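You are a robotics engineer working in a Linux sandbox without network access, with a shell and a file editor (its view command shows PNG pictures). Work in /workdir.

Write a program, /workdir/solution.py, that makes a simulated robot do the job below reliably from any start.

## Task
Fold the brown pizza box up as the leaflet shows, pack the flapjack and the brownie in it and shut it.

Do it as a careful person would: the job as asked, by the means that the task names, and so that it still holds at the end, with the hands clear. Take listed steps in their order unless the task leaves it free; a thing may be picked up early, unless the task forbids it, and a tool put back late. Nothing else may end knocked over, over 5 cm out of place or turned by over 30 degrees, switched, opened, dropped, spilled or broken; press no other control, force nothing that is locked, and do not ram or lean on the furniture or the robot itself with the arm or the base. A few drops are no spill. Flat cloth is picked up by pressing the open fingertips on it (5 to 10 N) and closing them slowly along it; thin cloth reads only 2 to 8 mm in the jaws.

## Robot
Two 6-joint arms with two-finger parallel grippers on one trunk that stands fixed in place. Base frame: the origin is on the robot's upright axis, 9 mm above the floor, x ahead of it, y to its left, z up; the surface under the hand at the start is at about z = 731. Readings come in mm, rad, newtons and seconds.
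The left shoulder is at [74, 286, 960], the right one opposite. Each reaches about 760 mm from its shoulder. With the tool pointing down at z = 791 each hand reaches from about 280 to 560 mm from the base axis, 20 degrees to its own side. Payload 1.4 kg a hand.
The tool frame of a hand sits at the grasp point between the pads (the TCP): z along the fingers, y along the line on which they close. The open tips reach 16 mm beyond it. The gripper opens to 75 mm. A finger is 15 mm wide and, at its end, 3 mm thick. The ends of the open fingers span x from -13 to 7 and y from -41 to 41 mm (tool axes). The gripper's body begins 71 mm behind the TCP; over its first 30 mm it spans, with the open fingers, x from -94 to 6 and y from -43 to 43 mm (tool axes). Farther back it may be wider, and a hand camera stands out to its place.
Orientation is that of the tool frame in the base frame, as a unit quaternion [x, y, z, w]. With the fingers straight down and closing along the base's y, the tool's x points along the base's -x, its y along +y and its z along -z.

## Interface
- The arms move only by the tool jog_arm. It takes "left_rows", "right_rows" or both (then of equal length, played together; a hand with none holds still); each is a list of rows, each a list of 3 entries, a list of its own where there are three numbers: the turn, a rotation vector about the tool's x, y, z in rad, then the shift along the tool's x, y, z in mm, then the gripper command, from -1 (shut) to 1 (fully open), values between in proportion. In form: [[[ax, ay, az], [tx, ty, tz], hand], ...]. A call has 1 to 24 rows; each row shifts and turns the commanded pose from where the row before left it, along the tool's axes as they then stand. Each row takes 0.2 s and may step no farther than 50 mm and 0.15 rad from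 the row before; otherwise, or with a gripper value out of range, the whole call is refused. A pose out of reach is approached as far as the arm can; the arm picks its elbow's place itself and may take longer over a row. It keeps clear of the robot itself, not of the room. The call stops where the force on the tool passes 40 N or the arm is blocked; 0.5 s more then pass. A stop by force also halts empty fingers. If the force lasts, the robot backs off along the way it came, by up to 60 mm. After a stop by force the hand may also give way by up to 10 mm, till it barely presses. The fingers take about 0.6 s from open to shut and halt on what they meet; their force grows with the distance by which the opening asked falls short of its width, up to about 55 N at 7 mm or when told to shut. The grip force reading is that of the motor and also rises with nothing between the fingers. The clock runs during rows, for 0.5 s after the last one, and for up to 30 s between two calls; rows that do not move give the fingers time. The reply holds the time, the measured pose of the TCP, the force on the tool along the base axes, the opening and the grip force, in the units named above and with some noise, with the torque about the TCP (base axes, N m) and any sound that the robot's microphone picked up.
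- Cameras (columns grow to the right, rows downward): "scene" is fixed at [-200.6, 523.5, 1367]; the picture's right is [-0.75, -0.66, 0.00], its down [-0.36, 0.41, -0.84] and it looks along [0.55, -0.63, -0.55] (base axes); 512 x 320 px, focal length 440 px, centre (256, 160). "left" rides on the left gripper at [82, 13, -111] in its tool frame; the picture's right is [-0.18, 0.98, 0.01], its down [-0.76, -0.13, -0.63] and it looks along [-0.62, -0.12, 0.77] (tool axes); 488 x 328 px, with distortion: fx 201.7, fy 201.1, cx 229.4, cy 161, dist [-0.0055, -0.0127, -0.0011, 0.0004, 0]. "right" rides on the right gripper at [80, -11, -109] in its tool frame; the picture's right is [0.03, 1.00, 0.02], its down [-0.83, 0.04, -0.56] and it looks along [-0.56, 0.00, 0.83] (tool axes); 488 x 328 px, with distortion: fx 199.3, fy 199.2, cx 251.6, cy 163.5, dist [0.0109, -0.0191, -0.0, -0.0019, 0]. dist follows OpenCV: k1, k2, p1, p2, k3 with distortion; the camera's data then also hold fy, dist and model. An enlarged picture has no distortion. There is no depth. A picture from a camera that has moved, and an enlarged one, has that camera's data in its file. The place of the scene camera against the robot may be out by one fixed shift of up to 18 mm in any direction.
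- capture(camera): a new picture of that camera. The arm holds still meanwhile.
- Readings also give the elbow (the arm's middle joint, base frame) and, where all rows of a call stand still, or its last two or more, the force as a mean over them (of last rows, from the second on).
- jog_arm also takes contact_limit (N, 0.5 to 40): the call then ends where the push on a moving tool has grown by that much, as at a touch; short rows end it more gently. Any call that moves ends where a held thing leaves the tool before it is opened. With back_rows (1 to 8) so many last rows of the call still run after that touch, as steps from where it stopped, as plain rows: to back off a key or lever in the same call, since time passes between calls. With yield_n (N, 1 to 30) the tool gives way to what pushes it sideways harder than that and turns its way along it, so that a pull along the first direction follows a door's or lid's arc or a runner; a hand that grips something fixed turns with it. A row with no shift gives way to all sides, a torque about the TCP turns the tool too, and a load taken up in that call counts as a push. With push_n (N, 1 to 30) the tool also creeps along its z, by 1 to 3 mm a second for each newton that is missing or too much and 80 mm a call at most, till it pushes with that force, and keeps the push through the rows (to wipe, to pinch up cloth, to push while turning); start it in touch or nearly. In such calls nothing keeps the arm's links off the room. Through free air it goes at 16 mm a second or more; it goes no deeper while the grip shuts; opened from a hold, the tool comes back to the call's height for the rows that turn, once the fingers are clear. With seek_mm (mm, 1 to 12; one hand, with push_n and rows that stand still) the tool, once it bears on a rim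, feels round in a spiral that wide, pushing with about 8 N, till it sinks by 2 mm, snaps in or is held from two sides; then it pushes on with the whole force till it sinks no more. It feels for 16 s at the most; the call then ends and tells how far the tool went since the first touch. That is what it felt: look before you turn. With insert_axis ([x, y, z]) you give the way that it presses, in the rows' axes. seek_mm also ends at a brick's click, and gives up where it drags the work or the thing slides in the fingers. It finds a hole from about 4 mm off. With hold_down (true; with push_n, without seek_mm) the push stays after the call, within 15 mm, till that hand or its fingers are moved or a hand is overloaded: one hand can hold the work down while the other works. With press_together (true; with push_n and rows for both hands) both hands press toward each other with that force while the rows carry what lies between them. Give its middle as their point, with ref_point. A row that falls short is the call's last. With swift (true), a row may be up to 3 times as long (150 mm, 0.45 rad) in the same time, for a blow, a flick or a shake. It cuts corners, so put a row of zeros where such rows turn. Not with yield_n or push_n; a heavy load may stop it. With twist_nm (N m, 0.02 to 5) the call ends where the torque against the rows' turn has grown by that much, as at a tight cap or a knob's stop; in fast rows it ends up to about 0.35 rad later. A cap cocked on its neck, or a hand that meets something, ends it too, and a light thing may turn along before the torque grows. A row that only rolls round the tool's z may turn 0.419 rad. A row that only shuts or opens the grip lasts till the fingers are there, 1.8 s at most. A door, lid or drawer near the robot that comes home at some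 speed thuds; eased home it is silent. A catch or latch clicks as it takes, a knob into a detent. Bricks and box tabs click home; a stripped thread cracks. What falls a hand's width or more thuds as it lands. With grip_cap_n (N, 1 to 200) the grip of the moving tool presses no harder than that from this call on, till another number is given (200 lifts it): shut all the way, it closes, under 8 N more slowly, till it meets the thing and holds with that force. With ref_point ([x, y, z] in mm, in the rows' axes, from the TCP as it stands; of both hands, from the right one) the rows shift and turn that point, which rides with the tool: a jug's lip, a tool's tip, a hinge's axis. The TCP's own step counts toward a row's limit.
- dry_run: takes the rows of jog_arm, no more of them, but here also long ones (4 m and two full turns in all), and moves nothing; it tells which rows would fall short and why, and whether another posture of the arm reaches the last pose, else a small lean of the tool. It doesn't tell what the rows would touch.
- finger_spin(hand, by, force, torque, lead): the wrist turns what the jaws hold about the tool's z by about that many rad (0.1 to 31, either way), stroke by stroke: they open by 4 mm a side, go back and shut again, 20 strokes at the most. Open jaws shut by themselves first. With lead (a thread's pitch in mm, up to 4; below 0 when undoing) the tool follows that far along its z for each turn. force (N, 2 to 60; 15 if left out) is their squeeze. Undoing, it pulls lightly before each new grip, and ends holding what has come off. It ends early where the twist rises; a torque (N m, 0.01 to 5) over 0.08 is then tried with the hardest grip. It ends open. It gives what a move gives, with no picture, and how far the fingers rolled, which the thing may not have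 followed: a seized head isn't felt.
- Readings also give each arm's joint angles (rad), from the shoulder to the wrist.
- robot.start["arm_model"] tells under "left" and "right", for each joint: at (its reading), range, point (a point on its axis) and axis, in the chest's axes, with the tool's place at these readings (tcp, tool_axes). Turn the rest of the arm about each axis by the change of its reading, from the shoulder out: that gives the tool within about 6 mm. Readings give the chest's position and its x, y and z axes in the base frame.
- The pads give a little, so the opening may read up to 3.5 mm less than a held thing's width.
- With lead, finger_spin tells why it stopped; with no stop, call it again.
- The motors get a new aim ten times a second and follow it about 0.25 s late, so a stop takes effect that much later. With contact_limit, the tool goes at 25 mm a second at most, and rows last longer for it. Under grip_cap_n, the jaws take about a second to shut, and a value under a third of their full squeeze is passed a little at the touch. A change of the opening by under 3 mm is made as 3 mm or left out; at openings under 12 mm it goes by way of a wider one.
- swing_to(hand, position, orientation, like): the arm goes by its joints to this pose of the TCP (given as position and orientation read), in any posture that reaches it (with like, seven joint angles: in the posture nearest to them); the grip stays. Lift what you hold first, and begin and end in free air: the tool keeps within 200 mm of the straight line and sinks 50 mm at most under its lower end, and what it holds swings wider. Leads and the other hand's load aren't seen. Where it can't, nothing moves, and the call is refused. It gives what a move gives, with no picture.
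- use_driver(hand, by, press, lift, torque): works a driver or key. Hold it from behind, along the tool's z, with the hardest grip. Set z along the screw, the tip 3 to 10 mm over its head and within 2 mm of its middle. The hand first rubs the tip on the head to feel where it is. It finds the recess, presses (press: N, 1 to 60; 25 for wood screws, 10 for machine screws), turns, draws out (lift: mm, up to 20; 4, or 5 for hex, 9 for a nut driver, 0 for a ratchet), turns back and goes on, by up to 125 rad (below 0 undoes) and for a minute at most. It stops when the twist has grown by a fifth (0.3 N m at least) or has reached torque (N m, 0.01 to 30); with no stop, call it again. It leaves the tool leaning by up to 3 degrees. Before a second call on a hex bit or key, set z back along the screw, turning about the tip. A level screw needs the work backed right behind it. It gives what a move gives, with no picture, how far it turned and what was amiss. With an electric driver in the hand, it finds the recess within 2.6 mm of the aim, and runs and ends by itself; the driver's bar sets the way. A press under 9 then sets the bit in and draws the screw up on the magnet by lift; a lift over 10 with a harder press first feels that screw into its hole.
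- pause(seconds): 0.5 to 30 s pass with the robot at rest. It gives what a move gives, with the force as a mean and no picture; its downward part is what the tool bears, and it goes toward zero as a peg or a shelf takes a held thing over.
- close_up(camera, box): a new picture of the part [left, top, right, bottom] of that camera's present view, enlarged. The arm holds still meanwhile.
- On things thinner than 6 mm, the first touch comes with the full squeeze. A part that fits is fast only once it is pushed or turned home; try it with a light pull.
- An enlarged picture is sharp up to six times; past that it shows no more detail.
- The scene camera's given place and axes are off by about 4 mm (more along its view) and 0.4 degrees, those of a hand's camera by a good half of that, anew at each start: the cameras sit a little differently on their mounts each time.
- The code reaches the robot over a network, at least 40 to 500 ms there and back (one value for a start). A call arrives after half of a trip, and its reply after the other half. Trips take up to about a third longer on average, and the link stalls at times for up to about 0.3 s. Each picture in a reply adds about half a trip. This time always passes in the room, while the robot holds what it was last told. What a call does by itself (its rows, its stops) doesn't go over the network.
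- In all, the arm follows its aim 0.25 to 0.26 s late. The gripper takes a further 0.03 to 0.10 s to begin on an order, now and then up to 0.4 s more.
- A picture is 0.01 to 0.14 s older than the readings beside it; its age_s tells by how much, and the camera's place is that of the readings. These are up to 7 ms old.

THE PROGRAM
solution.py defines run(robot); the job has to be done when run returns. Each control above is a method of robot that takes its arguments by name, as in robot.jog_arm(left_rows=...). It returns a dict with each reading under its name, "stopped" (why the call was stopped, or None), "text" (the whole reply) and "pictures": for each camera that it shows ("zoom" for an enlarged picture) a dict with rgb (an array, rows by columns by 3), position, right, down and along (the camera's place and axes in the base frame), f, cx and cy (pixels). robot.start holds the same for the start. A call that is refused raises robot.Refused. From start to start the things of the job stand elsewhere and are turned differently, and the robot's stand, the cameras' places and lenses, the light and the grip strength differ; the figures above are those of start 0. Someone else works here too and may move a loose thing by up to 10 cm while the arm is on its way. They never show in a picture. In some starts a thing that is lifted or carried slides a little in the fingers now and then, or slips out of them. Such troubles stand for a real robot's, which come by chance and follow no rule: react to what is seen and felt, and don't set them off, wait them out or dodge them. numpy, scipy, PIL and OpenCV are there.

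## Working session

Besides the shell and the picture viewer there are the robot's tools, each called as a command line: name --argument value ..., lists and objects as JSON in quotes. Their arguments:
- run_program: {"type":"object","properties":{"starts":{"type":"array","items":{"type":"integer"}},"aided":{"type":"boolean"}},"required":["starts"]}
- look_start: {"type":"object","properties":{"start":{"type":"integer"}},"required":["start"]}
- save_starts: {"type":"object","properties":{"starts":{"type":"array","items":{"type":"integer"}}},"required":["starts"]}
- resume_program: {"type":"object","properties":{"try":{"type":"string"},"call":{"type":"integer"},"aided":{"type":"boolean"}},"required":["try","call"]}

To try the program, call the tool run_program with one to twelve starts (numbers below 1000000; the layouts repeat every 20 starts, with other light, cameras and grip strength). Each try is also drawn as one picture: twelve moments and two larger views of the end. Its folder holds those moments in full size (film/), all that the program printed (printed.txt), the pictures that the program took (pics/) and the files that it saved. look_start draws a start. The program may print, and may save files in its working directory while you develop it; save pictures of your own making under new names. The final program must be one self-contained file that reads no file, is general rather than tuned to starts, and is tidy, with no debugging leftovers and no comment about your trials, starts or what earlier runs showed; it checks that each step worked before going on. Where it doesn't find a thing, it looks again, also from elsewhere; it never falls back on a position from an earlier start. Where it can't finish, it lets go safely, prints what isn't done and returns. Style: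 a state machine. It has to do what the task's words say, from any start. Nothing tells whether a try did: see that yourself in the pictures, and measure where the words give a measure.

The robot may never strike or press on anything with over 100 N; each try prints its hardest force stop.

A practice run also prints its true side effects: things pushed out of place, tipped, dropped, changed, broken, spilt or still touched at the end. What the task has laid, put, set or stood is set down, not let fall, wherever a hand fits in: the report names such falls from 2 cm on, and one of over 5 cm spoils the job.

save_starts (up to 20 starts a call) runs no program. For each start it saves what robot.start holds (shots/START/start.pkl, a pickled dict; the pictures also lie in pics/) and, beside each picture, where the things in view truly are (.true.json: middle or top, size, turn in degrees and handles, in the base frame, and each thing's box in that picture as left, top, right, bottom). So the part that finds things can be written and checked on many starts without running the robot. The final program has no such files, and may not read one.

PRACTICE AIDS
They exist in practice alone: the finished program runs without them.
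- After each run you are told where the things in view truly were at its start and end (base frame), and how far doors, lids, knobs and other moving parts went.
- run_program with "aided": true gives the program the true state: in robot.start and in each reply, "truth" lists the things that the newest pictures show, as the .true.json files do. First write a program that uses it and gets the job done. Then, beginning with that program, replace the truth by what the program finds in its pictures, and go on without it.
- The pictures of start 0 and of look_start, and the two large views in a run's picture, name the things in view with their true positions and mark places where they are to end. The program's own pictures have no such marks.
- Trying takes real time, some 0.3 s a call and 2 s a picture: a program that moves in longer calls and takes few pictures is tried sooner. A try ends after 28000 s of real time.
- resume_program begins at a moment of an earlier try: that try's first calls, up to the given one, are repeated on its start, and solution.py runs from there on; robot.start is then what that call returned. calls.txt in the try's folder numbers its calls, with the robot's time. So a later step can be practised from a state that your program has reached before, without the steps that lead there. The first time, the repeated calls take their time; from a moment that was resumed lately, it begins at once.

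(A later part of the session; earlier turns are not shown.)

```bash
cd /workdir && cat dev/look.py dev/pack.py dev/clear.py
```

```text
from rig import *  #DEV

DOWNWARD = np.diag([1.0, -1.0, -1.0])
SIGHT = np.array([-0.3, 0.0, 0.954])        # from a hand's camera into the free part of its picture
BOARD = 10.0
APEXES = np.array([[5.2, -38.6, 15.0], [5.2, 38.6, 15.0]])


def take_picture(rig, arm):
    return prepare(rig.robot.capture(camera=arm.side)["pictures"][arm.side])


def viewpoints(rig, arm, target, distance, slants=(0, 20)):
    """Joint angles at which a hand has room and sees a point, the upright ones first."""
    parked = arm_spheres(rig.other(arm), PARKED, FULL_OPEN)
    inward = unit((arm.chain.points[0] - target) * [1, 1, 0])
    for lean, slant, heading in product((0, 20, 40), slants, sorted(range(0, 360, 30), key=lambda h: abs(h - 180))):
        R = (turn(np.radians(lean) * np.cross(UP, inward)) @ turn([0, 0, np.radians(heading)])
             @ turn([0, np.radians(slant), 0]) @ DOWNWARD)
        q = arm.joints_for(frame(R, target - R @ (arm.lens[:3, 3] + distance * SIGHT)))
        if max((R @ SIGHT)[2], R[2, 2]) < -0.72 and arm.chain.margin(q) > 0.15:
            spheres = arm_spheres(arm, q, FULL_OPEN)
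            if not rig.cramp(spheres) and sphere_gap(spheres, parked) > 70:
                yield q


def view(rig, arm, q):
    """A picture from these joint angles, with the other arm out of the way."""
    rig.park(rig.other(arm))
    rig.travel(arm, q)
    return take_picture(rig, arm)


def overviews(rig, arm, spots, distance):
    """Pictures from high above some places on the table."""
    for spot in spots:
        q = next(viewpoints(rig, arm, np.array([*spot, TABLE]), distance, (0, -15)), None)
        if q is not None:
            yield view(rig, arm, q)


def find_box(rig):
    """Searches the whole work place for the box as far as it has been folded."""
    for arm, spots in ((rig.right, [(340, -210), (400, -120), (330, -330)]), (rig.left, [(350, 0)])):
        for picture in overviews(rig, arm, spots, 400):
            camera = arm.pose() @ arm.lens
            known = [name for name in PANELS if name not in carried_by(rig.former)]
            ends = folded(visible_lines(rig.angles, np.array([-100, -60, 380.0]), known), rig.angles)
            places = search(picture, camera, ends[::1 + len(ends) // 100] + TABLE * UP, np.arange(200, 560, 8.0),
                            np.arange(-370, 60, 8.0), np.radians(np.arange(-64, 65, 2.0)), 6)
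            rig.box_moved(6, 0.03, places[0])
            rig.box_moved(3, 0.01, max(places, key=lambda at: (rig.measure(arm, picture, at)[0].match - 0.3).sum()))
            if rig.take_in(arm, picture):
                return
    raise Trouble("the box is not to be seen")


def clarity(rig, arm, q):
    """How well the angles of the creases that were worked on would show from these joint angles."""
    eye = (inverse(rig.box()) @ arm.corrected(q) @ arm.lens)[:3, 3]
    pieces = visible_lines(rig.angles, eye, carried_by(rig.former))
    rays = unit(folded(pieces, rig.angles) - eye)
    sideways = unit(np.cross(rays[:, 0], rays[:, 1]))
    slopes = np.array([np.einsum("nj,nkj->n", sideways, unit(folded(pieces, {**rig.angles, name: rig.angles[name] + 1}) - eye))
                       for name in rig.former])
    return np.linalg.slogdet(np.eye(len(slopes)) + 1e6 * slopes @ slopes.T)[1] / len(slopes)


def inspect(rig, arm):
    """Measures where the box now is, and the angles of the creases that were worked on."""
    rig.box_moved(5, 0.035)
    frames = panel_frames(rig.angles)
    middles = [apply(frames[name], [*np.mean(PANELS[name][3], 0), 0]) for name in rig.former or ["floor"]]
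    target = apply(rig.box(), 0.8 * np.mean(middles, 0))
    views = list(viewpoints(rig, arm, target, 250))
    worth = [(clarity(rig, arm, q) if rig.former else 0) - 0.3 * np.abs(q - arm.q).max() for q in views]
    tried = []
    for q in (views[i] for i in np.argsort(worth)[::-1]):
        if len(tried) < 3 and all(np.abs(q - other).max() > 0.6 for other in tried):
            tried.append(q)
            if rig.take_in(arm, view(rig, arm, q)):
                return
    find_box(rig)


def approach(rig, arm, way):
    """Takes a hand over a waypoint, and makes sure from there that the box still is where it was."""
    was = rig.box()
    rig.hover(arm, way)
    if not rig.take_in(arm, take_picture(rig, arm)):
        inspect(rig, arm)
        if np.abs(twist(inverse(was) @ rig.box()) * [0, 0, 150, 1, 1, 0]).max() > 8:
            raise Trouble("the box has been moved")
        rig.hover(arm, way)


def fingertip_picture(rig, arm):
    whole = rig.robot.start["pictures"][arm.side]
    pixels = to_pixels(whole, apply(inverse(arm.lens), APEXES))
    size = np.array(whole["rgb"].shape[1::-1])
    part = np.r_[np.clip(pixels.min(0) - 22, 0, size - 40), np.clip(pixels.max(0) + 22, 40, size)]
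    return rig.robot.close_up(camera=arm.side, box=part.astype(int).tolist())["pictures"]["zoom"]


def find_lens(arm, pictures):
    """The camera's place on the hand, by where enlarged pictures on different grounds show the open fingertips."""
    ys, zs = np.arange(-9, 9, 0.1), np.arange(9, -12, -0.1)
    rays = []
    for tip in APEXES:
        grid = apply(inverse(arm.mount), tip + np.stack(np.broadcast_arrays(0, ys[None], zs[:, None]), -1))
        red = np.max([cv2.remap(p["rgb"][..., 0], to_pixels(p, grid).astype(np.float32), None, cv2.INTER_LINEAR)
                      for p in pictures], 0)
        low, high = np.percentile(red[-30:], 8), np.median(red[:60])
        labels, _ = ndimage.label(red < (low + high) / 2)
        finger = labels == labels[-1, red[-1].argmin()]
        top = finger.any(1).argmax()
        if high < 1.8 * low + 10 or not 5 < top < len(zs) - 30 or finger[top + 12].sum() > 50:
            return None
        rays.append(unit(tip + [0, ys[finger[top + 12]].mean(), zs[top]] - arm.mount[:3, 3]))
    square = [np.eye(3) - np.outer(ray, ray) for ray in rays]
    lens = np.linalg.solve(sum(square) + 0.02 * np.eye(3),
                           sum(A @ tip for A, tip in zip(square, APEXES)) + 0.02 * arm.mount[:3, 3])
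    debug("lens", arm.side, lens - arm.mount[:3, 3])  #DEV
    return lens if np.linalg.norm(lens - arm.mount[:3, 3]) < 9 else None


def calibrate(rig, arm):
    """Learns an arm's errors by looking at the blank, each time from where the hand's pose is least sure."""
    def doubt(q):
        H = rig.predict(arm, q, np.zeros(6), len(rig.places) - 1)[1] * np.c_[[60, 60, 60, 1, 1, 1]]
        return np.trace(H @ rig.covariance @ H.T)

    def views(distance):
        spots = apply(rig.box(), [(0, v, 0) for v in ((70, -50, -190) if arm is rig.right else (150, 50, -60))])
        return [q for spot in spots for q in viewpoints(rig, arm, spot, distance, (-15, 10))]

    def next_view(choice):
        rig.travel(arm, choice.pop(int(np.argmax([doubt(q) for q in choice]))))

    def look():
        if not rig.take_in(arm, take_picture(rig, arm)):
            find_box(rig)
            rig.park(rig.other(arm))

    rig.park(rig.other(arm))
    far, tips, lens = views(270), [], None
    while lens is None and len(tips) < 5:
        next_view(far)
        tips.append(fingertip_picture(rig, arm))
        look()
        lens = find_lens(arm, tips[-2:]) if len(tips) > 1 else None
    if lens is not None:
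        for sight in rig.sights:
            if sight[0] is arm:
                sight[4][:] = sight[4] @ frame(origin=arm.lens[:3, 3] - lens)
        arm.lens[:3, 3] = lens
    near = views(215)
    for _ in range(4):
        next_view(near)
        look()


def largest_patch(mask, xs, ys, height, inset=0.0):
    """The block that stands on the table over the largest patch in a top view, if there is a large one."""
    labels, _ = ndimage.label(ndimage.binary_closing(ndimage.binary_opening(mask, iterations=2), iterations=4))
    i, j = np.nonzero(labels == 1 + np.bincount(labels.ravel(), minlength=2)[1:].argmax())
    if len(i) < 500:
        return None
    middle, size, yaw = cv2.minAreaRect(np.c_[xs[i], ys[j]].astype(np.float32))
    return Block(lying(*middle, np.radians(yaw), TABLE), np.r_[np.divide(size, 2) - inset, height])


def find_board(rig):
    """The block that the board fills with the bars on it."""
    xs, ys = np.arange(170, 680, 4.0), np.arange(-120, 480, 4.0)
    for picture in overviews(rig, rig.left, [(370, 160), (460, 200), (300, 250), (400, 60), (420, 330)], 400):
        red = top_view(picture, redness(picture), rig.left.pose() @ rig.left.lens, frame(origin=(TABLE + BOARD) * UP), xs, ys)
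        record(rig, picture, rig.left.pose() @ rig.left.lens, kind='board')  #DEV
        board = largest_patch(red < -0.15, xs, ys, BOARD + BAR[2])
        if board:
            return board
    raise Trouble("the board with the bars is not to be seen")


def find_leaflet(picture, camera):
    """The block behind the leaning leaflet, by the foot and the left edge of its white page."""
    xs, ys, yaws = np.arange(420, 720, 4.0), np.arange(-440, -120, 4.0), np.radians(np.arange(-30, 31, 2.0))
    upward, warm = np.array([0.5, 0, 0.866]), redness(picture, BLUE)
    pairs = ([((-7, -s, 0), 8 * upward - (0, s, 0)) for s in np.linspace(10, 280, 14)]
             + [(s * upward + (0, 6, 0), s * upward - (0, 6, 0)) for s in np.linspace(10, 110, 7)])

    def contrast(yaw, pair):
        off, on = (top_view(picture, warm, camera, frame(origin=apply(lying(0, 0, yaw, TABLE), p)), xs, ys) for p in pair)
        return np.clip(off - on, -0.05, 0.25)

    scores = np.array([np.mean([contrast(yaw, pair) for pair in pairs], 0) for yaw in yaws])
    k, i, j = np.unravel_index(ndimage.gaussian_filter(scores, 0.7).argmax(), scores.shape)
    debug("leaflet", xs[i], ys[j], round(np.degrees(yaws[k])), scores[k, i, j].round(2))  #DEV
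    half = np.array([60, 210, 153])
    pose = lying(xs[i], ys[j], yaws[k], TABLE) @ frame(turn([0, np.pi / 6, 0])) @ frame(origin=half * [1, -1, 1])
    return Block(pose, half) if scores[k, i, j] > 0.09 else None


def find_things(rig):
    """What stands round the box: beyond it the leaflet and the yellow cloth, if they are near, and the board."""
    picture = next(overviews(rig, rig.right, [(560, -260), (500, -260)], 400))
    camera = rig.right.pose() @ rig.right.lens
    record(rig, picture, camera, kind='things')  #DEV
    xs, ys = np.arange(420, 760, 4.0), np.arange(-300, 140, 4.0)
    yellow = top_view(picture, redness(picture, BLUE), camera, frame(origin=(TABLE + 10) * UP), xs, ys) > 0.4
    things = {"leaflet": find_leaflet(picture, camera), "cloth": largest_patch(yellow, xs, ys, 45, 22),
              "board": find_board(rig)}
    return {name: block for name, block in things.items() if block}
from look import *  #DEV

SLOTS = (33.0, -33.0)       # where the bars' middles go, across the box
SOFT_GRIP = 4.0


def find_bars(rig):
    """Frames of the top faces of both bars."""
    arm, board, bars = rig.left, rig.things["board"], []

    def resting(x, y, yaw):
        on_board = block_gap(np.array([[x, y, TABLE]]), board) < 0
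        return lying(x, y, yaw, TABLE + BAR[2] + (BOARD if on_board else CARD))

    box, middle = rig.box()[:2, 3], board.pose[:2, 3]
    spots = [middle, box + (0, 20), (box + middle) / 2] + [middle + polar(120, way) for way in (0, 180, 90, -90)]
    for picture in overviews(rig, arm, spots, 300):
        camera = arm.pose() @ arm.lens
        x, y, _ = apply(arm.pose(), arm.lens[:3, 3] + 300 * SIGHT)
        record(rig, picture, camera, x, y, board, kind='bars')  #DEV
        places = search(picture, camera, BAR_RIM + (TABLE + 27) * UP, x + np.arange(-140, 141, 4.0),
                        y + np.arange(-160, 161, 4.0), np.radians(np.arange(0, 180, 4.0)), 16)
        for top, score in sorted((fit_bar(picture, camera, resting(*place)) for place in places), key=lambda fit: -fit[1]):
            apart = all(np.abs(apply(inverse(bar), top[:3, 3])[:2] / BAR[:2]).max() > 0.8 for bar in bars)
            if score > 0.62 and apart:
                debug('bar', top[:3, 3], round(score, 2), bar_error(rig, top))  #DEV
                bars.append(top)
        if len(bars) >= 2:
            return bars[:2]
    raise Trouble("%s not to be seen" % ("one bar is" if bars else "the bars are"))


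def lies_in(rig, bar, slot):
    u, v, _ = np.abs(apply(inverse(rig.box()) @ bar, BAR_CORNERS) - (slot, -2, 0)).max(0)
    return u < BAR[1] / 2 + 8 and v < BAR[0] / 2 + 9


def bar_way(bar, end, tilt, lift=0.0, opening=None, step=14):
    """The fingertips on both sides of a bar's middle, a little above its foot."""
    R = turn([0, 0, end * np.pi]) @ turn([0, np.radians(tilt), 0]) @ DOWNWARD
    return Way(bar @ frame(R, (lift + 6 - BAR[2]) * UP - R @ (TIP - [3, 0, 0])), opening, step=step,
               touch=("board", "cloth"))


def pack_bar(rig, bar, slot):
    """Takes a bar gently by its sides and sets it down in the box."""
    arm = rig.left

    def goal(turned):
        return rig.box() @ lying(slot, -2, (turned + 0.5) * np.pi, CARD + BAR[2])

    def over(top, end, tilt, opening=None):
        return bar_way(top, end, tilt, TABLE + 94 - top[2, 3], opening)

    def plan(option):
        tilt, end, turned = option
        tops = (bar, blend(bar, goal(turned), 0.5), goal(turned))
        return [over(top, end, tilt, 62) for top in tops] + [bar_way(top, end, tilt, 0, 62) for top in tops[::2]]

    def set_down(top):
        rig.go(arm, over(top, end, tilt), bar_way(top, end, tilt, 12))
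        rig.trim(arm, 1.5)
        rig.go(arm, bar_way(top, end, tilt, -1.5, step=3))
        arm.holding = False
        rig.go(arm, bar_way(top, end, tilt, -1.5, 62, 50), rest=4)
        rig.lift_off(arm)

    tilt, end, turned = rig.choose(arm, plan, list(product((0, 12, -12, 24, -24), (0, 1), (0, 1))))
    rig.hover(arm, bar_way(bar, end, tilt, 0, FULL_OPEN), 80)
    picture = take_picture(rig, arm)
    record(rig, picture, arm.pose() @ arm.lens, bar, kind='bar')  #DEV
    bar, score = fit_bar(picture, arm.pose() @ arm.lens, bar)
    debug('near bar', round(score, 2), bar_error(rig, bar))  #DEV
    if score < 0.5:
        raise Trouble("the bar is no longer there")
    rig.go(arm, bar_way(bar, end, tilt, 22, 68))
    rig.trim(arm, 1.5)
    rig.go(arm, bar_way(bar, end, tilt, 0, step=4))
    rig.trim(arm, 1.5)
    rig.go(arm, bar_way(bar, end, tilt, 0, 0, 50), rest=5, grip_cap_n=SOFT_GRIP)
    tell(rig, 'grip', arm)  #DEV
    if abs(arm.width - BAR[1]) > 7:
        raise Trouble("the fingers have missed the bar")
    arm.holding = True
    try:
        rig.go(arm, bar_way(bar, end, tilt, 8, step=4), over(bar, end, tilt))
        set_down(goal(turned))
    except Trouble:
        rig.wait(2)
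        if abs(arm.width - BAR[1]) < 7:
            rig.lift_off(arm, 72)
            set_down(bar)
        raise
    finally:
        arm.holding = False
from box import *  #DEV
from scipy.spatial import ConvexHull
from scipy.spatial.distance import cdist
from collections import namedtuple

HULLS = {name: ConvexHull(panel[3]).equations for name, panel in PANELS.items()}

Block = namedtuple("Block", "pose half")
TRUNK = [Block(frame(origin=(0, 0, 840)), (150, 440, 25)),
         Block(frame(origin=(70, 300, 920)), (25, 25, 65)), Block(frame(origin=(70, -300, 920)), (25, 25, 65))]


def beads(a, b, radius_a, radius_b=None):
    """Spheres (x, y, z, radius) in a row from a to b."""
    radius_b = radius_a if radius_b is None else radius_b
    count = int(np.linalg.norm(np.subtract(b, a)) / (0.5 * (radius_a + radius_b) + 3)) + 2
    return np.linspace([*a, radius_a], [*b, radius_b], count)


FINGER = np.vstack([
    beads((4.5, 1.3, 14.7), (3, 3, -14), 1.3, 3), beads((-4.5, 1.3, 14.7), (-48, 4, -30), 1.3, 4),
    beads((-48, 4, -30), (-88, 6, -54), 4, 6), beads((3, 3, -14), (3, 3, -56), 3), beads((3, 3.5, -14), (2, 20, -56), 3, 4),
    beads((-12, 3.3, -8), (-25, 12, -50), 3.3, 12), beads((0, 18, -62), (-88, 10, -62), 7)])
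PALM = np.vstack([beads((x, -33, -80), (x, 33, -80), 14) for x in (-7, -32, -57, -82)]
                 + [beads((-44, 0, -110), (-44, 0, -175), 31)])


def arm_spheres(arm, q, opening):
    """The fingers, and the rest of the hand and arm, as spheres at these joint readings."""
    T, chain = arm.corrected(q), arm.chain
    lens = arm.lens[:3, 3] - 11 * arm.lens[:3, 2]
    finger = FINGER + [0, opening / 2, 0, 0]
    hand = np.vstack([finger, finger * [1, -1, 1, 1], PALM, beads((-15, 0, lens[2]), lens, 6), [[*lens, 17]]])
    hand[:, :3] = apply(T, hand[:, :3])
    moved = chain.links(q)
    elbow, wrist, motor = (apply(moved[j], chain.points[j]) + arm.errors[3:6] for j in (2, 3, 4))
    motor += moved[4][:3, :3] @ [-20, 0, 0]
    return np.vstack([hand, beads(elbow, wrist, 42), [[*motor, 38]]])


def panel_gaps(spheres, frames):
    """For each panel, the distance from it of each sphere (box axes)."""
    gaps = {}
    for name, T in frames.items():
        local = apply(inverse(T), spheres[:, :3])
        beside = np.maximum((local[:, :2] @ HULLS[name][:, :2].T + HULLS[name][:, 2]).max(1), 0)
        gaps[name] = np.hypot(beside, np.maximum(np.abs(local[:, 2] - CARD / 2) - CARD / 2, 0)) - spheres[:, 3]
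    return gaps


def sphere_gap(some, others):
    return (cdist(some[:, :3], others[:, :3]) - some[:, 3:] - others[:, 3]).min()


def block_gap(spheres, block):
    """The least distance of some spheres or points from a block."""
    out = np.abs(apply(inverse(block.pose), spheres[:, :3])) - block.half
    return (np.linalg.norm(np.maximum(out, 0), axis=1) + np.minimum(out.max(1), 0) - spheres[:, 3:].sum(1)).min()


def trunk_lack(spheres):
    """How much too near the spheres are to the shoulders and to the shelf that these stand on."""
    return 1.5 * (40 - min(block_gap(spheres, block) for block in TRUNK))
```

```bash
cd /workdir && cat dev/belief.py dev/box.py dev/arm.py
```

```text
from arm import *  #DEV
from see import *  #DEV

TABLE = 740.0       # the table's height by definition; the true one shows in the arms' fitted errors
JITTER = np.diag([0.002] * 3 + [0.5] * 3) ** 2


class Belief:
    """What is known of the box and of the arms' errors; every sight of the box improves both."""

    def __init__(self, start):
        self.left, self.right = self.arms = Arm("left", start), Arm("right", start)
        self.angles, self.former, self.rigid = dict.fromkeys(CREASES, 0.0), {}, ()
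        self.places, self.drifts, self.sights = [np.zeros(3)], [(np.zeros(3), np.array([500, 500, 3.0]))], []
        self.covariance = np.diag(np.r_[ERROR_SPREAD, ERROR_SPREAD, 0, 0, 0] ** 2)

    def box(self, epoch=-1):
        return lying(*self.places[epoch], TABLE)

    def box_moved(self, by_mm, by_rad, to=None):
        """Notes that the box may now be so far from where it was, or from where it was taken to."""
        self.places.append(np.array(self.places[-1] if to is None else to, float))
        spread = np.array([by_mm, by_mm, by_rad])
        self.drifts.append((self.places[-1] - self.places[-2], 3 * spread))
        grow = np.eye(len(self.covariance))
        grow = np.vstack([grow, grow[-3:]])
        self.covariance = grow @ self.covariance @ grow.T
        self.covariance[-3:, -3:] += np.diag(spread ** 2)

    def expect(self, angles):
        """Notes that some creases are about to be bent, and where they should come to rest."""
        self.former = {**{name: self.angles[name] for name in angles}, **self.former}
        self.angles = {**self.angles, **angles}

    def predict(self, arm, q, strain, epoch):
        """Hand pose in the box's axes, and its change (hand axes) with every unknown."""
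        T, slopes = arm.corrected(q, strain, slopes=True)
        B, count = self.box(epoch), len(ERROR_MEAN)
        H = np.zeros((6, len(self.covariance)))
        first = count * self.arms.index(arm)
        H[:, first:first + count] = slopes
        back, first = T[:3, :3].T, 2 * count + 3 * epoch
        H[3:, first:first + 2] = -back[:, :2]
        H[:, first + 2] = -np.r_[back[:, 2], back @ np.cross([0, 0, 1], T[:3, 3] - B[:3, 3])]
        return inverse(B) @ T, H

    def adjust(self):
        """Fits the arms' errors and the box's places to all sights so far."""
        count, size = len(ERROR_MEAN), len(self.covariance)
        links = np.eye(size)
        links[2 * count + 3:, 2 * count:-3] -= np.eye(size - 2 * count - 3)
        mean = np.concatenate([ERROR_MEAN, ERROR_MEAN] + [d[0] for d in self.drifts])
        weight = np.concatenate([ERROR_SPREAD, ERROR_SPREAD] + [d[1] for d in self.drifts]) ** -2.0
        for sweep in range(4):
            x = np.concatenate([self.left.errors, self.right.errors] + self.places)
            normal, pull = links.T * weight @ links, links.T * weight @ (mean - links @ x)
            for arm, q, strain, epoch, seen, information in self.sights:
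                T, H = self.predict(arm, q, strain, epoch)
                miss = twist(inverse(T) @ seen)
                trust = H.T @ information / (1 + (miss @ information @ miss / 20 if sweep > 1 else 0))
                normal, pull = normal + trust @ H, pull + trust @ miss
            self.covariance = np.linalg.inv(normal)
            x = x + self.covariance @ pull
            self.left.errors, self.right.errors = x[:count], x[count:2 * count]
            self.places = list(x[2 * count:].reshape(-1, 3))

    def measure(self, arm, picture, place=None):
        """Fits the box to a picture from a hand's camera, starting where it should be or at another place."""
        T, H = self.predict(arm, arm.q, arm.strain(), len(self.places) - 1)
        prior = 2 * H @ self.covariance @ H.T + 9 * JITTER
        if place is not None:
            T = inverse(lying(*place, TABLE)) @ self.box() @ T
        record(self, picture, T, arm.lens, prior, self.angles, self.former, self.rigid)  #DEV
        return (*measure_box(picture, T, arm.lens, prior, self.angles, self.former, self.rigid), T, prior)

    def take_in(self, arm, picture):
        """Learns from a picture, and gives whether it showed the box and all that was in doubt."""
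        base, bent, T, prior = self.measure(arm, picture)
        report(self, arm, picture, base, bent)  #DEV
        if len(base.match) < 16 or base.match.mean() < 0.38 or base.weakest < 0.28:
            return False
        if base.shift @ np.linalg.solve(prior, base.shift) > 8:
            self.box_moved(8, 0.04)
        gained = np.linalg.inv(base.covariance) - 0.9 * np.linalg.inv(prior)
        shift = np.linalg.solve(gained, np.linalg.solve(base.covariance, base.shift))
        self.sights.append((arm, arm.q, arm.strain(), len(self.places) - 1, T @ shifted(shift),
                            np.linalg.inv(np.linalg.inv(gained) + JITTER)))
        self.adjust()
        if len(bent.match) < 4 or bent.match.mean() < 0.36:
            return False
        self.angles, self.former = bent.angles, {}
        return True
from kin import *  #DEV

# The blank, in mm, lying flat: u runs across it, v toward its front, from the middle of its floor.
CARD = 3.0
SIDE_U, SIDE_END = 86.5, 134.5
FLOOR_V, EAR_V = 91.5, 88.3
TOP_V, INNER_V, INNER_END = 139.5, 146.5, 192.0
LID_V, FLAP_V, FLAP_END = -139.7, -313.0, -352.6
WING_U, WING_END = 82.4, 121.9


def across(*corners):
    """Outline that is symmetric across the blank, from its corners on the +u side."""
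    return list(corners) + [(-u, v) for u, v in reversed(corners)]


def blank_panels():
    """name: (parent, point on the crease, direction from the crease into the panel, outline)."""
    panels = {
        "floor": (None, None, None, across((SIDE_U, -FLOOR_V), (SIDE_U, FLOOR_V))),
        "front": ("floor", (0, FLOOR_V), (0, 1), across((SIDE_U, FLOOR_V), (87.8, 97), (87.8, TOP_V))),
        "top": ("front", (0, TOP_V), (0, 1), across((83.5, TOP_V), (83.5, INNER_V))),
        "inner": ("top", (0, INNER_V), (0, 1), across(
            (83.5, INNER_V), (80, INNER_END), (64.5, INNER_END), (63.5, 195), (31.5, 195), (30.5, INNER_END))),
        "back": ("floor", (0, -FLOOR_V), (0, -1), across((SIDE_U, -FLOOR_V), (SIDE_U, LID_V))),
        "lid": ("back", (0, LID_V), (0, -1), across((WING_U, LID_V), (WING_U, FLAP_V))),
        "flap": ("lid", (0, FLAP_V), (0, -1), across((77, FLAP_V), (65.5, FLAP_END))),
    }
    for tag, s in (("+", 1), ("-", -1)):
        def mirrored(*corners):
            return [(s * u, v) for u, v in corners]
        panels["side" + tag] = ("floor", (s * SIDE_U, 0), (s, 0), mirrored(
            (SIDE_U, -EAR_V), (SIDE_END, -EAR_V), (SIDE_END, EAR_V), (SIDE_U, EAR_V)))
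        panels["front ear" + tag] = ("side" + tag, (s * 111, EAR_V), (0, 1), mirrored(
            (90, EAR_V), (90, 147.5), (122.5, 147.5), (132.6, 128), (132.6, EAR_V)))
        panels["back ear" + tag] = ("side" + tag, (s * 111, -EAR_V), (0, -1), mirrored(
            (90, -EAR_V), (90, -143.3), (122.5, -143.3), (132.6, -124), (132.6, -EAR_V)))
        panels["wing" + tag] = ("lid", (s * WING_U, -240), (s, 0), mirrored(
            (WING_U, -146.5), (90.5, -148), (100, -154.5), (108, -165), (WING_END, -190), (WING_END, -291),
            (WING_U, -306)))
    return panels


PANELS = blank_panels()
CREASES = [name for name in PANELS if name != "floor"]


def panel_frames(angles):
    """Where each panel of the flat blank goes when the creases stand at these angles (degrees)."""
    frames = {"floor": np.eye(4)}
    for name in CREASES:
        parent, point, (du, dv), _ = PANELS[name]
        hinge = about(np.array([*point, CARD / 2]), (dv, -du, 0), np.radians(angles.get(name, 0.0)))
        frames[name] = frames[parent] @ hinge
    return frames


def carried_by(creases):
    """The panels that move when these creases bend."""
    moved = []
    for name in CREASES:
        if name in creases or PANELS[name][0] in moved:
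            moved.append(name)
    return moved


def camera_frame(picture):
    axes = np.array([picture["right"], picture["down"], picture["along"]]).T
    return frame(Rotation.from_matrix(axes).as_matrix(), picture["position"])


def to_pixels(picture, points):
    """Pixel columns and rows of points that are given in the camera's own axes."""
    xy = points[..., :2] / np.maximum(points[..., 2:], 1.0)
    if picture.get("dist") is not None:
        k1, k2, p1, p2, k3 = picture["dist"]
        x, y = xy[..., 0], xy[..., 1]
        r2 = np.minimum(x * x + y * y, 2.6)
        gain = 1 + r2 * (k1 + r2 * (k2 + r2 * k3))
        xy = np.stack([x * gain + 2 * p1 * x * y + p2 * (r2 + 2 * x * x),
                       y * gain + p1 * (r2 + 2 * y * y) + 2 * p2 * x * y], -1)
    return xy * [picture["f"], picture.get("fy", picture["f"])] + [picture["cx"] - 0.5, picture["cy"] - 0.5]
from box import *  #DEV

FULL_OPEN = 75.0
DRAG = np.array([7, 21, 15, 13, 15, 15]) * 1e-3         # rad by which friction lets each joint trail
STIFFNESS = np.array([80, 80, 80, 10, 10, 10]) * 1e3    # N mm / rad
TIP = np.array([0.0, 0.0, 16.0])
UP = np.array([0.0, 0.0, 1.0])

# An arm's unknown errors: foot turn and shift, joint zeros, sag under weight, play, hand turn and shift.
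ERROR_MEAN = np.r_[0, -0.02, 0, 0, 0, 0, [0] * 6, 0.008, 0, 0.008, 0.015, 0.003, [0.001] * 5, [0] * 6]
ERROR_SPREAD = np.r_[[0.008] * 3, [12] * 3, 0.015, 0.02, 0.02, 0.05, 0.03, 0.07, 0.015, 0.015, 0.015, 0.02,
                     [0.001] * 6, [0.005] * 3, [1.5] * 3]


class Trouble(Exception):
    """A step did not work."""


class Way:
    """A waypoint: true hand pose, opening, force to press with at a point of the hand, mm per row, the only
    standing panels and things that may be touched (None: any panel), and whether the box is no obstacle at all."""

    def __init__(self, pose, opening=None, push=(0, 0, 0), step=20.0, at=TIP, touch=None, on_box=False):
        self.pose, self.opening, self.step, self.at, self.touch, self.on_box = pose, opening, step, at, touch, on_box
        self.push = np.r_[push, np.cross(pose[:3, :3] @ (at - TIP), push)]


class Arm:
    """One arm: what it was told, what it reads, and where its hand truly is."""

    def __init__(self, side, start):
        self.side = side
        self.chain = Chain(start["arm_model"][side], np.array(start["chest position"]))
        self.errors = ERROR_MEAN.copy()
        self.aim = np.array(start["arm_model"][side]["at"])[JOINTS]
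        self.opening, self.push, self.lead = FULL_OPEN, np.zeros(6), np.zeros(6)
        self.holding = False
        self.read(start)
        self.wanted = self.q.copy()
        self.mount = inverse(self.chain.pose(self.aim)) @ camera_frame(start["pictures"][side])
        self.lens = self.mount.copy()

    def read(self, reply):
        q = np.array(reply[self.side + "_joint angles"])[JOINTS]
        J = self.chain.jacobian(q)[:3]
        miss = np.array(reply[self.side + "_position"]) - self.chain.pose(q)[:3, 3]
        self.q = q + J.T @ np.linalg.solve(J @ J.T + 4e4 * np.eye(3), miss)
        self.width = reply[self.side + "_gripper_width"]
        self.force = np.array(reply.get(self.side + "_mean force", reply[self.side + "_wrist_force"]))

    def let_be(self):
        """Takes the place that the arm has got to as the one that it was told."""
        self.aim, self.wanted, self.push, self.lead = self.q.copy(), self.q.copy(), np.zeros(6), np.zeros(6)

    def back_drag(self, q):
        """The friction against turning each joint backward; the shoulder then lifts the arm's weight."""
        reach = np.linalg.norm((self.chain.pose(q)[:3, 3] - self.chain.points[0])[:2])
        return np.r_[DRAG[0], 0.003 + 6e-5 * reach, DRAG[2:]]

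    def strain(self):
        """To which side of its play each joint is drawn, from -1 to 1."""
        return np.clip((self.aim - self.q) / DRAG, -1, 1)

    def corrected(self, q, strain=0.0, slopes=False):
        """True hand pose at these joint readings; with slopes, also its change (hand axes) with each error."""
        e, chain = self.errors, self.chain
        lever = -chain.jacobian(q, (-44, 0, -90))[2] / [1, 400, 300, 100, 100, 1]
        bends = np.hstack([np.eye(6), np.diag(lever)[:, 1:5], -np.eye(6) * strain])
        true = q + bends @ e[6:22]
        R = turn(e[:3])
        T = frame(R, e[3:6] + chain.points[1] - R @ chain.points[1]) @ chain.pose(true) @ frame(turn(e[22:25]), e[25:])
        if not slopes:
            return T
        J = chain.jacobian(true)
        back = T[:3, :3].T
        foot = np.block([[back, np.zeros((3, 3))], [back @ np.cross(np.eye(3), T[:3, 3] - chain.points[1]).T, back]])
        return T, np.hstack([foot, np.vstack([back @ R @ J[3:], back @ R @ J[:3]]) @ bends, np.eye(6)])

    def pose(self):
        return self.corrected(self.q, self.strain())

    def goal(self):
        """The pose that was last asked for."""
        return self.corrected(self.wanted)

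    def joints_for(self, pose):
        read = pose
        for _ in range(3):
            q = self.chain.solve(read)
            read = self.chain.pose(q) @ inverse(self.corrected(q)) @ pose
        return self.chain.solve(read)

    def press_angles(self, q, push):
        return self.chain.jacobian(q, TIP).T @ push / STIFFNESS

    def lines(self, ways):
        """Steps (joints, opening, push) along straight lines through the waypoints."""
        T, opening, push, steps = self.goal(), self.opening, self.push, []
        for way in ways:
            to_open = opening if way.opening is None else way.opening
            swing = np.linalg.norm(turn_vector(T[:3, :3].T @ way.pose[:3, :3]))
            length = max(np.linalg.norm(way.pose[:3, 3] - T[:3, 3]), 100 * swing, abs(to_open - opening) / 2,
                         2 * np.linalg.norm((way.push - push)[:3]))
            count = max(1, int(np.ceil(max(length / way.step, swing / 0.09) - 1e-3)))
            for share in np.arange(1, count + 1) / count:
                steps.append((self.joints_for(blend(T, way.pose, share)), opening + share * (to_open - opening),
                              push + share * (way.push - push)))
            T, opening, push = way.pose, to_open, way.push
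        return steps

    def sweep(self, route, opening=FULL_OPEN):
        """Steps along straight lines of the joints, eased at both ends."""
        legs = (np.abs(np.diff(route, axis=0)) / [0.06, 0.06, 0.06, 0.08, 0.08, 0.09]).max(1) + 1e-6
        count = int(legs.sum()) + 2
        gone = legs.sum() * (1 - np.cos(np.pi * np.arange(1, count + 1) / count)) / 2
        joints = np.array([np.interp(gone, np.r_[0, legs.cumsum()], angles) for angles in np.transpose(route)])
        return [(q, opening, np.zeros(6)) for q in joints.T]

    def aims(self, steps):
        """What to tell the joints and the fingers for these steps; each joint is led by what friction takes back."""
        aims = []
        for q, opening, push in steps:
            self.lead = np.clip(self.lead + 5 * (q - self.wanted), -0.95 * self.back_drag(q), 0.95 * DRAG)
            self.wanted, self.opening, self.push = q, opening, push
            aims.append((q + self.lead + self.press_angles(q, push), opening))
        return aims

    def trimmed_aim(self):
        """An aim that takes up what each joint still lacks."""
        lack = self.wanted - self.q + self.errors[16:22] * self.strain()
        drag = np.where(lack > 0, DRAG, self.back_drag(self.q))
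        lead = np.sign(lack) * np.clip((self.aim - self.q) * np.sign(lack), 0.75 * drag, 1.6 * drag)
        self.lead = np.where(np.abs(lack) > 0.0012, lead, self.aim - self.wanted)
        return self.wanted + self.lead, self.opening

    def spaced(self, aims):
        """The aims within the joints' ranges, with more between those that lie over a row apart."""
        spaced, A = [], self.chain.pose(self.aim)
        for aim, opening in aims:
            aim = np.clip(aim, self.chain.limits[:, 0] + 0.015, self.chain.limits[:, 1] - 0.015)
            B = self.chain.pose(aim)
            spin, shift = np.linalg.norm(twist(inverse(A) @ B).reshape(2, 3), axis=1)
            count = int(max(shift / 48, spin / 0.145)) + 1
            spaced += [(self.chain.solve(blend(A, B, i / count)), opening) for i in range(1, count)] + [(aim, opening)]
            A = B
        return spaced

    def row(self, aim, opening):
        step = twist(inverse(self.chain.pose(self.aim)) @ self.chain.pose(aim))
        self.aim = aim
        return [step[:3].tolist(), step[3:].tolist(), float(np.clip(2 * opening / FULL_OPEN - 1, -1, 1))]
```

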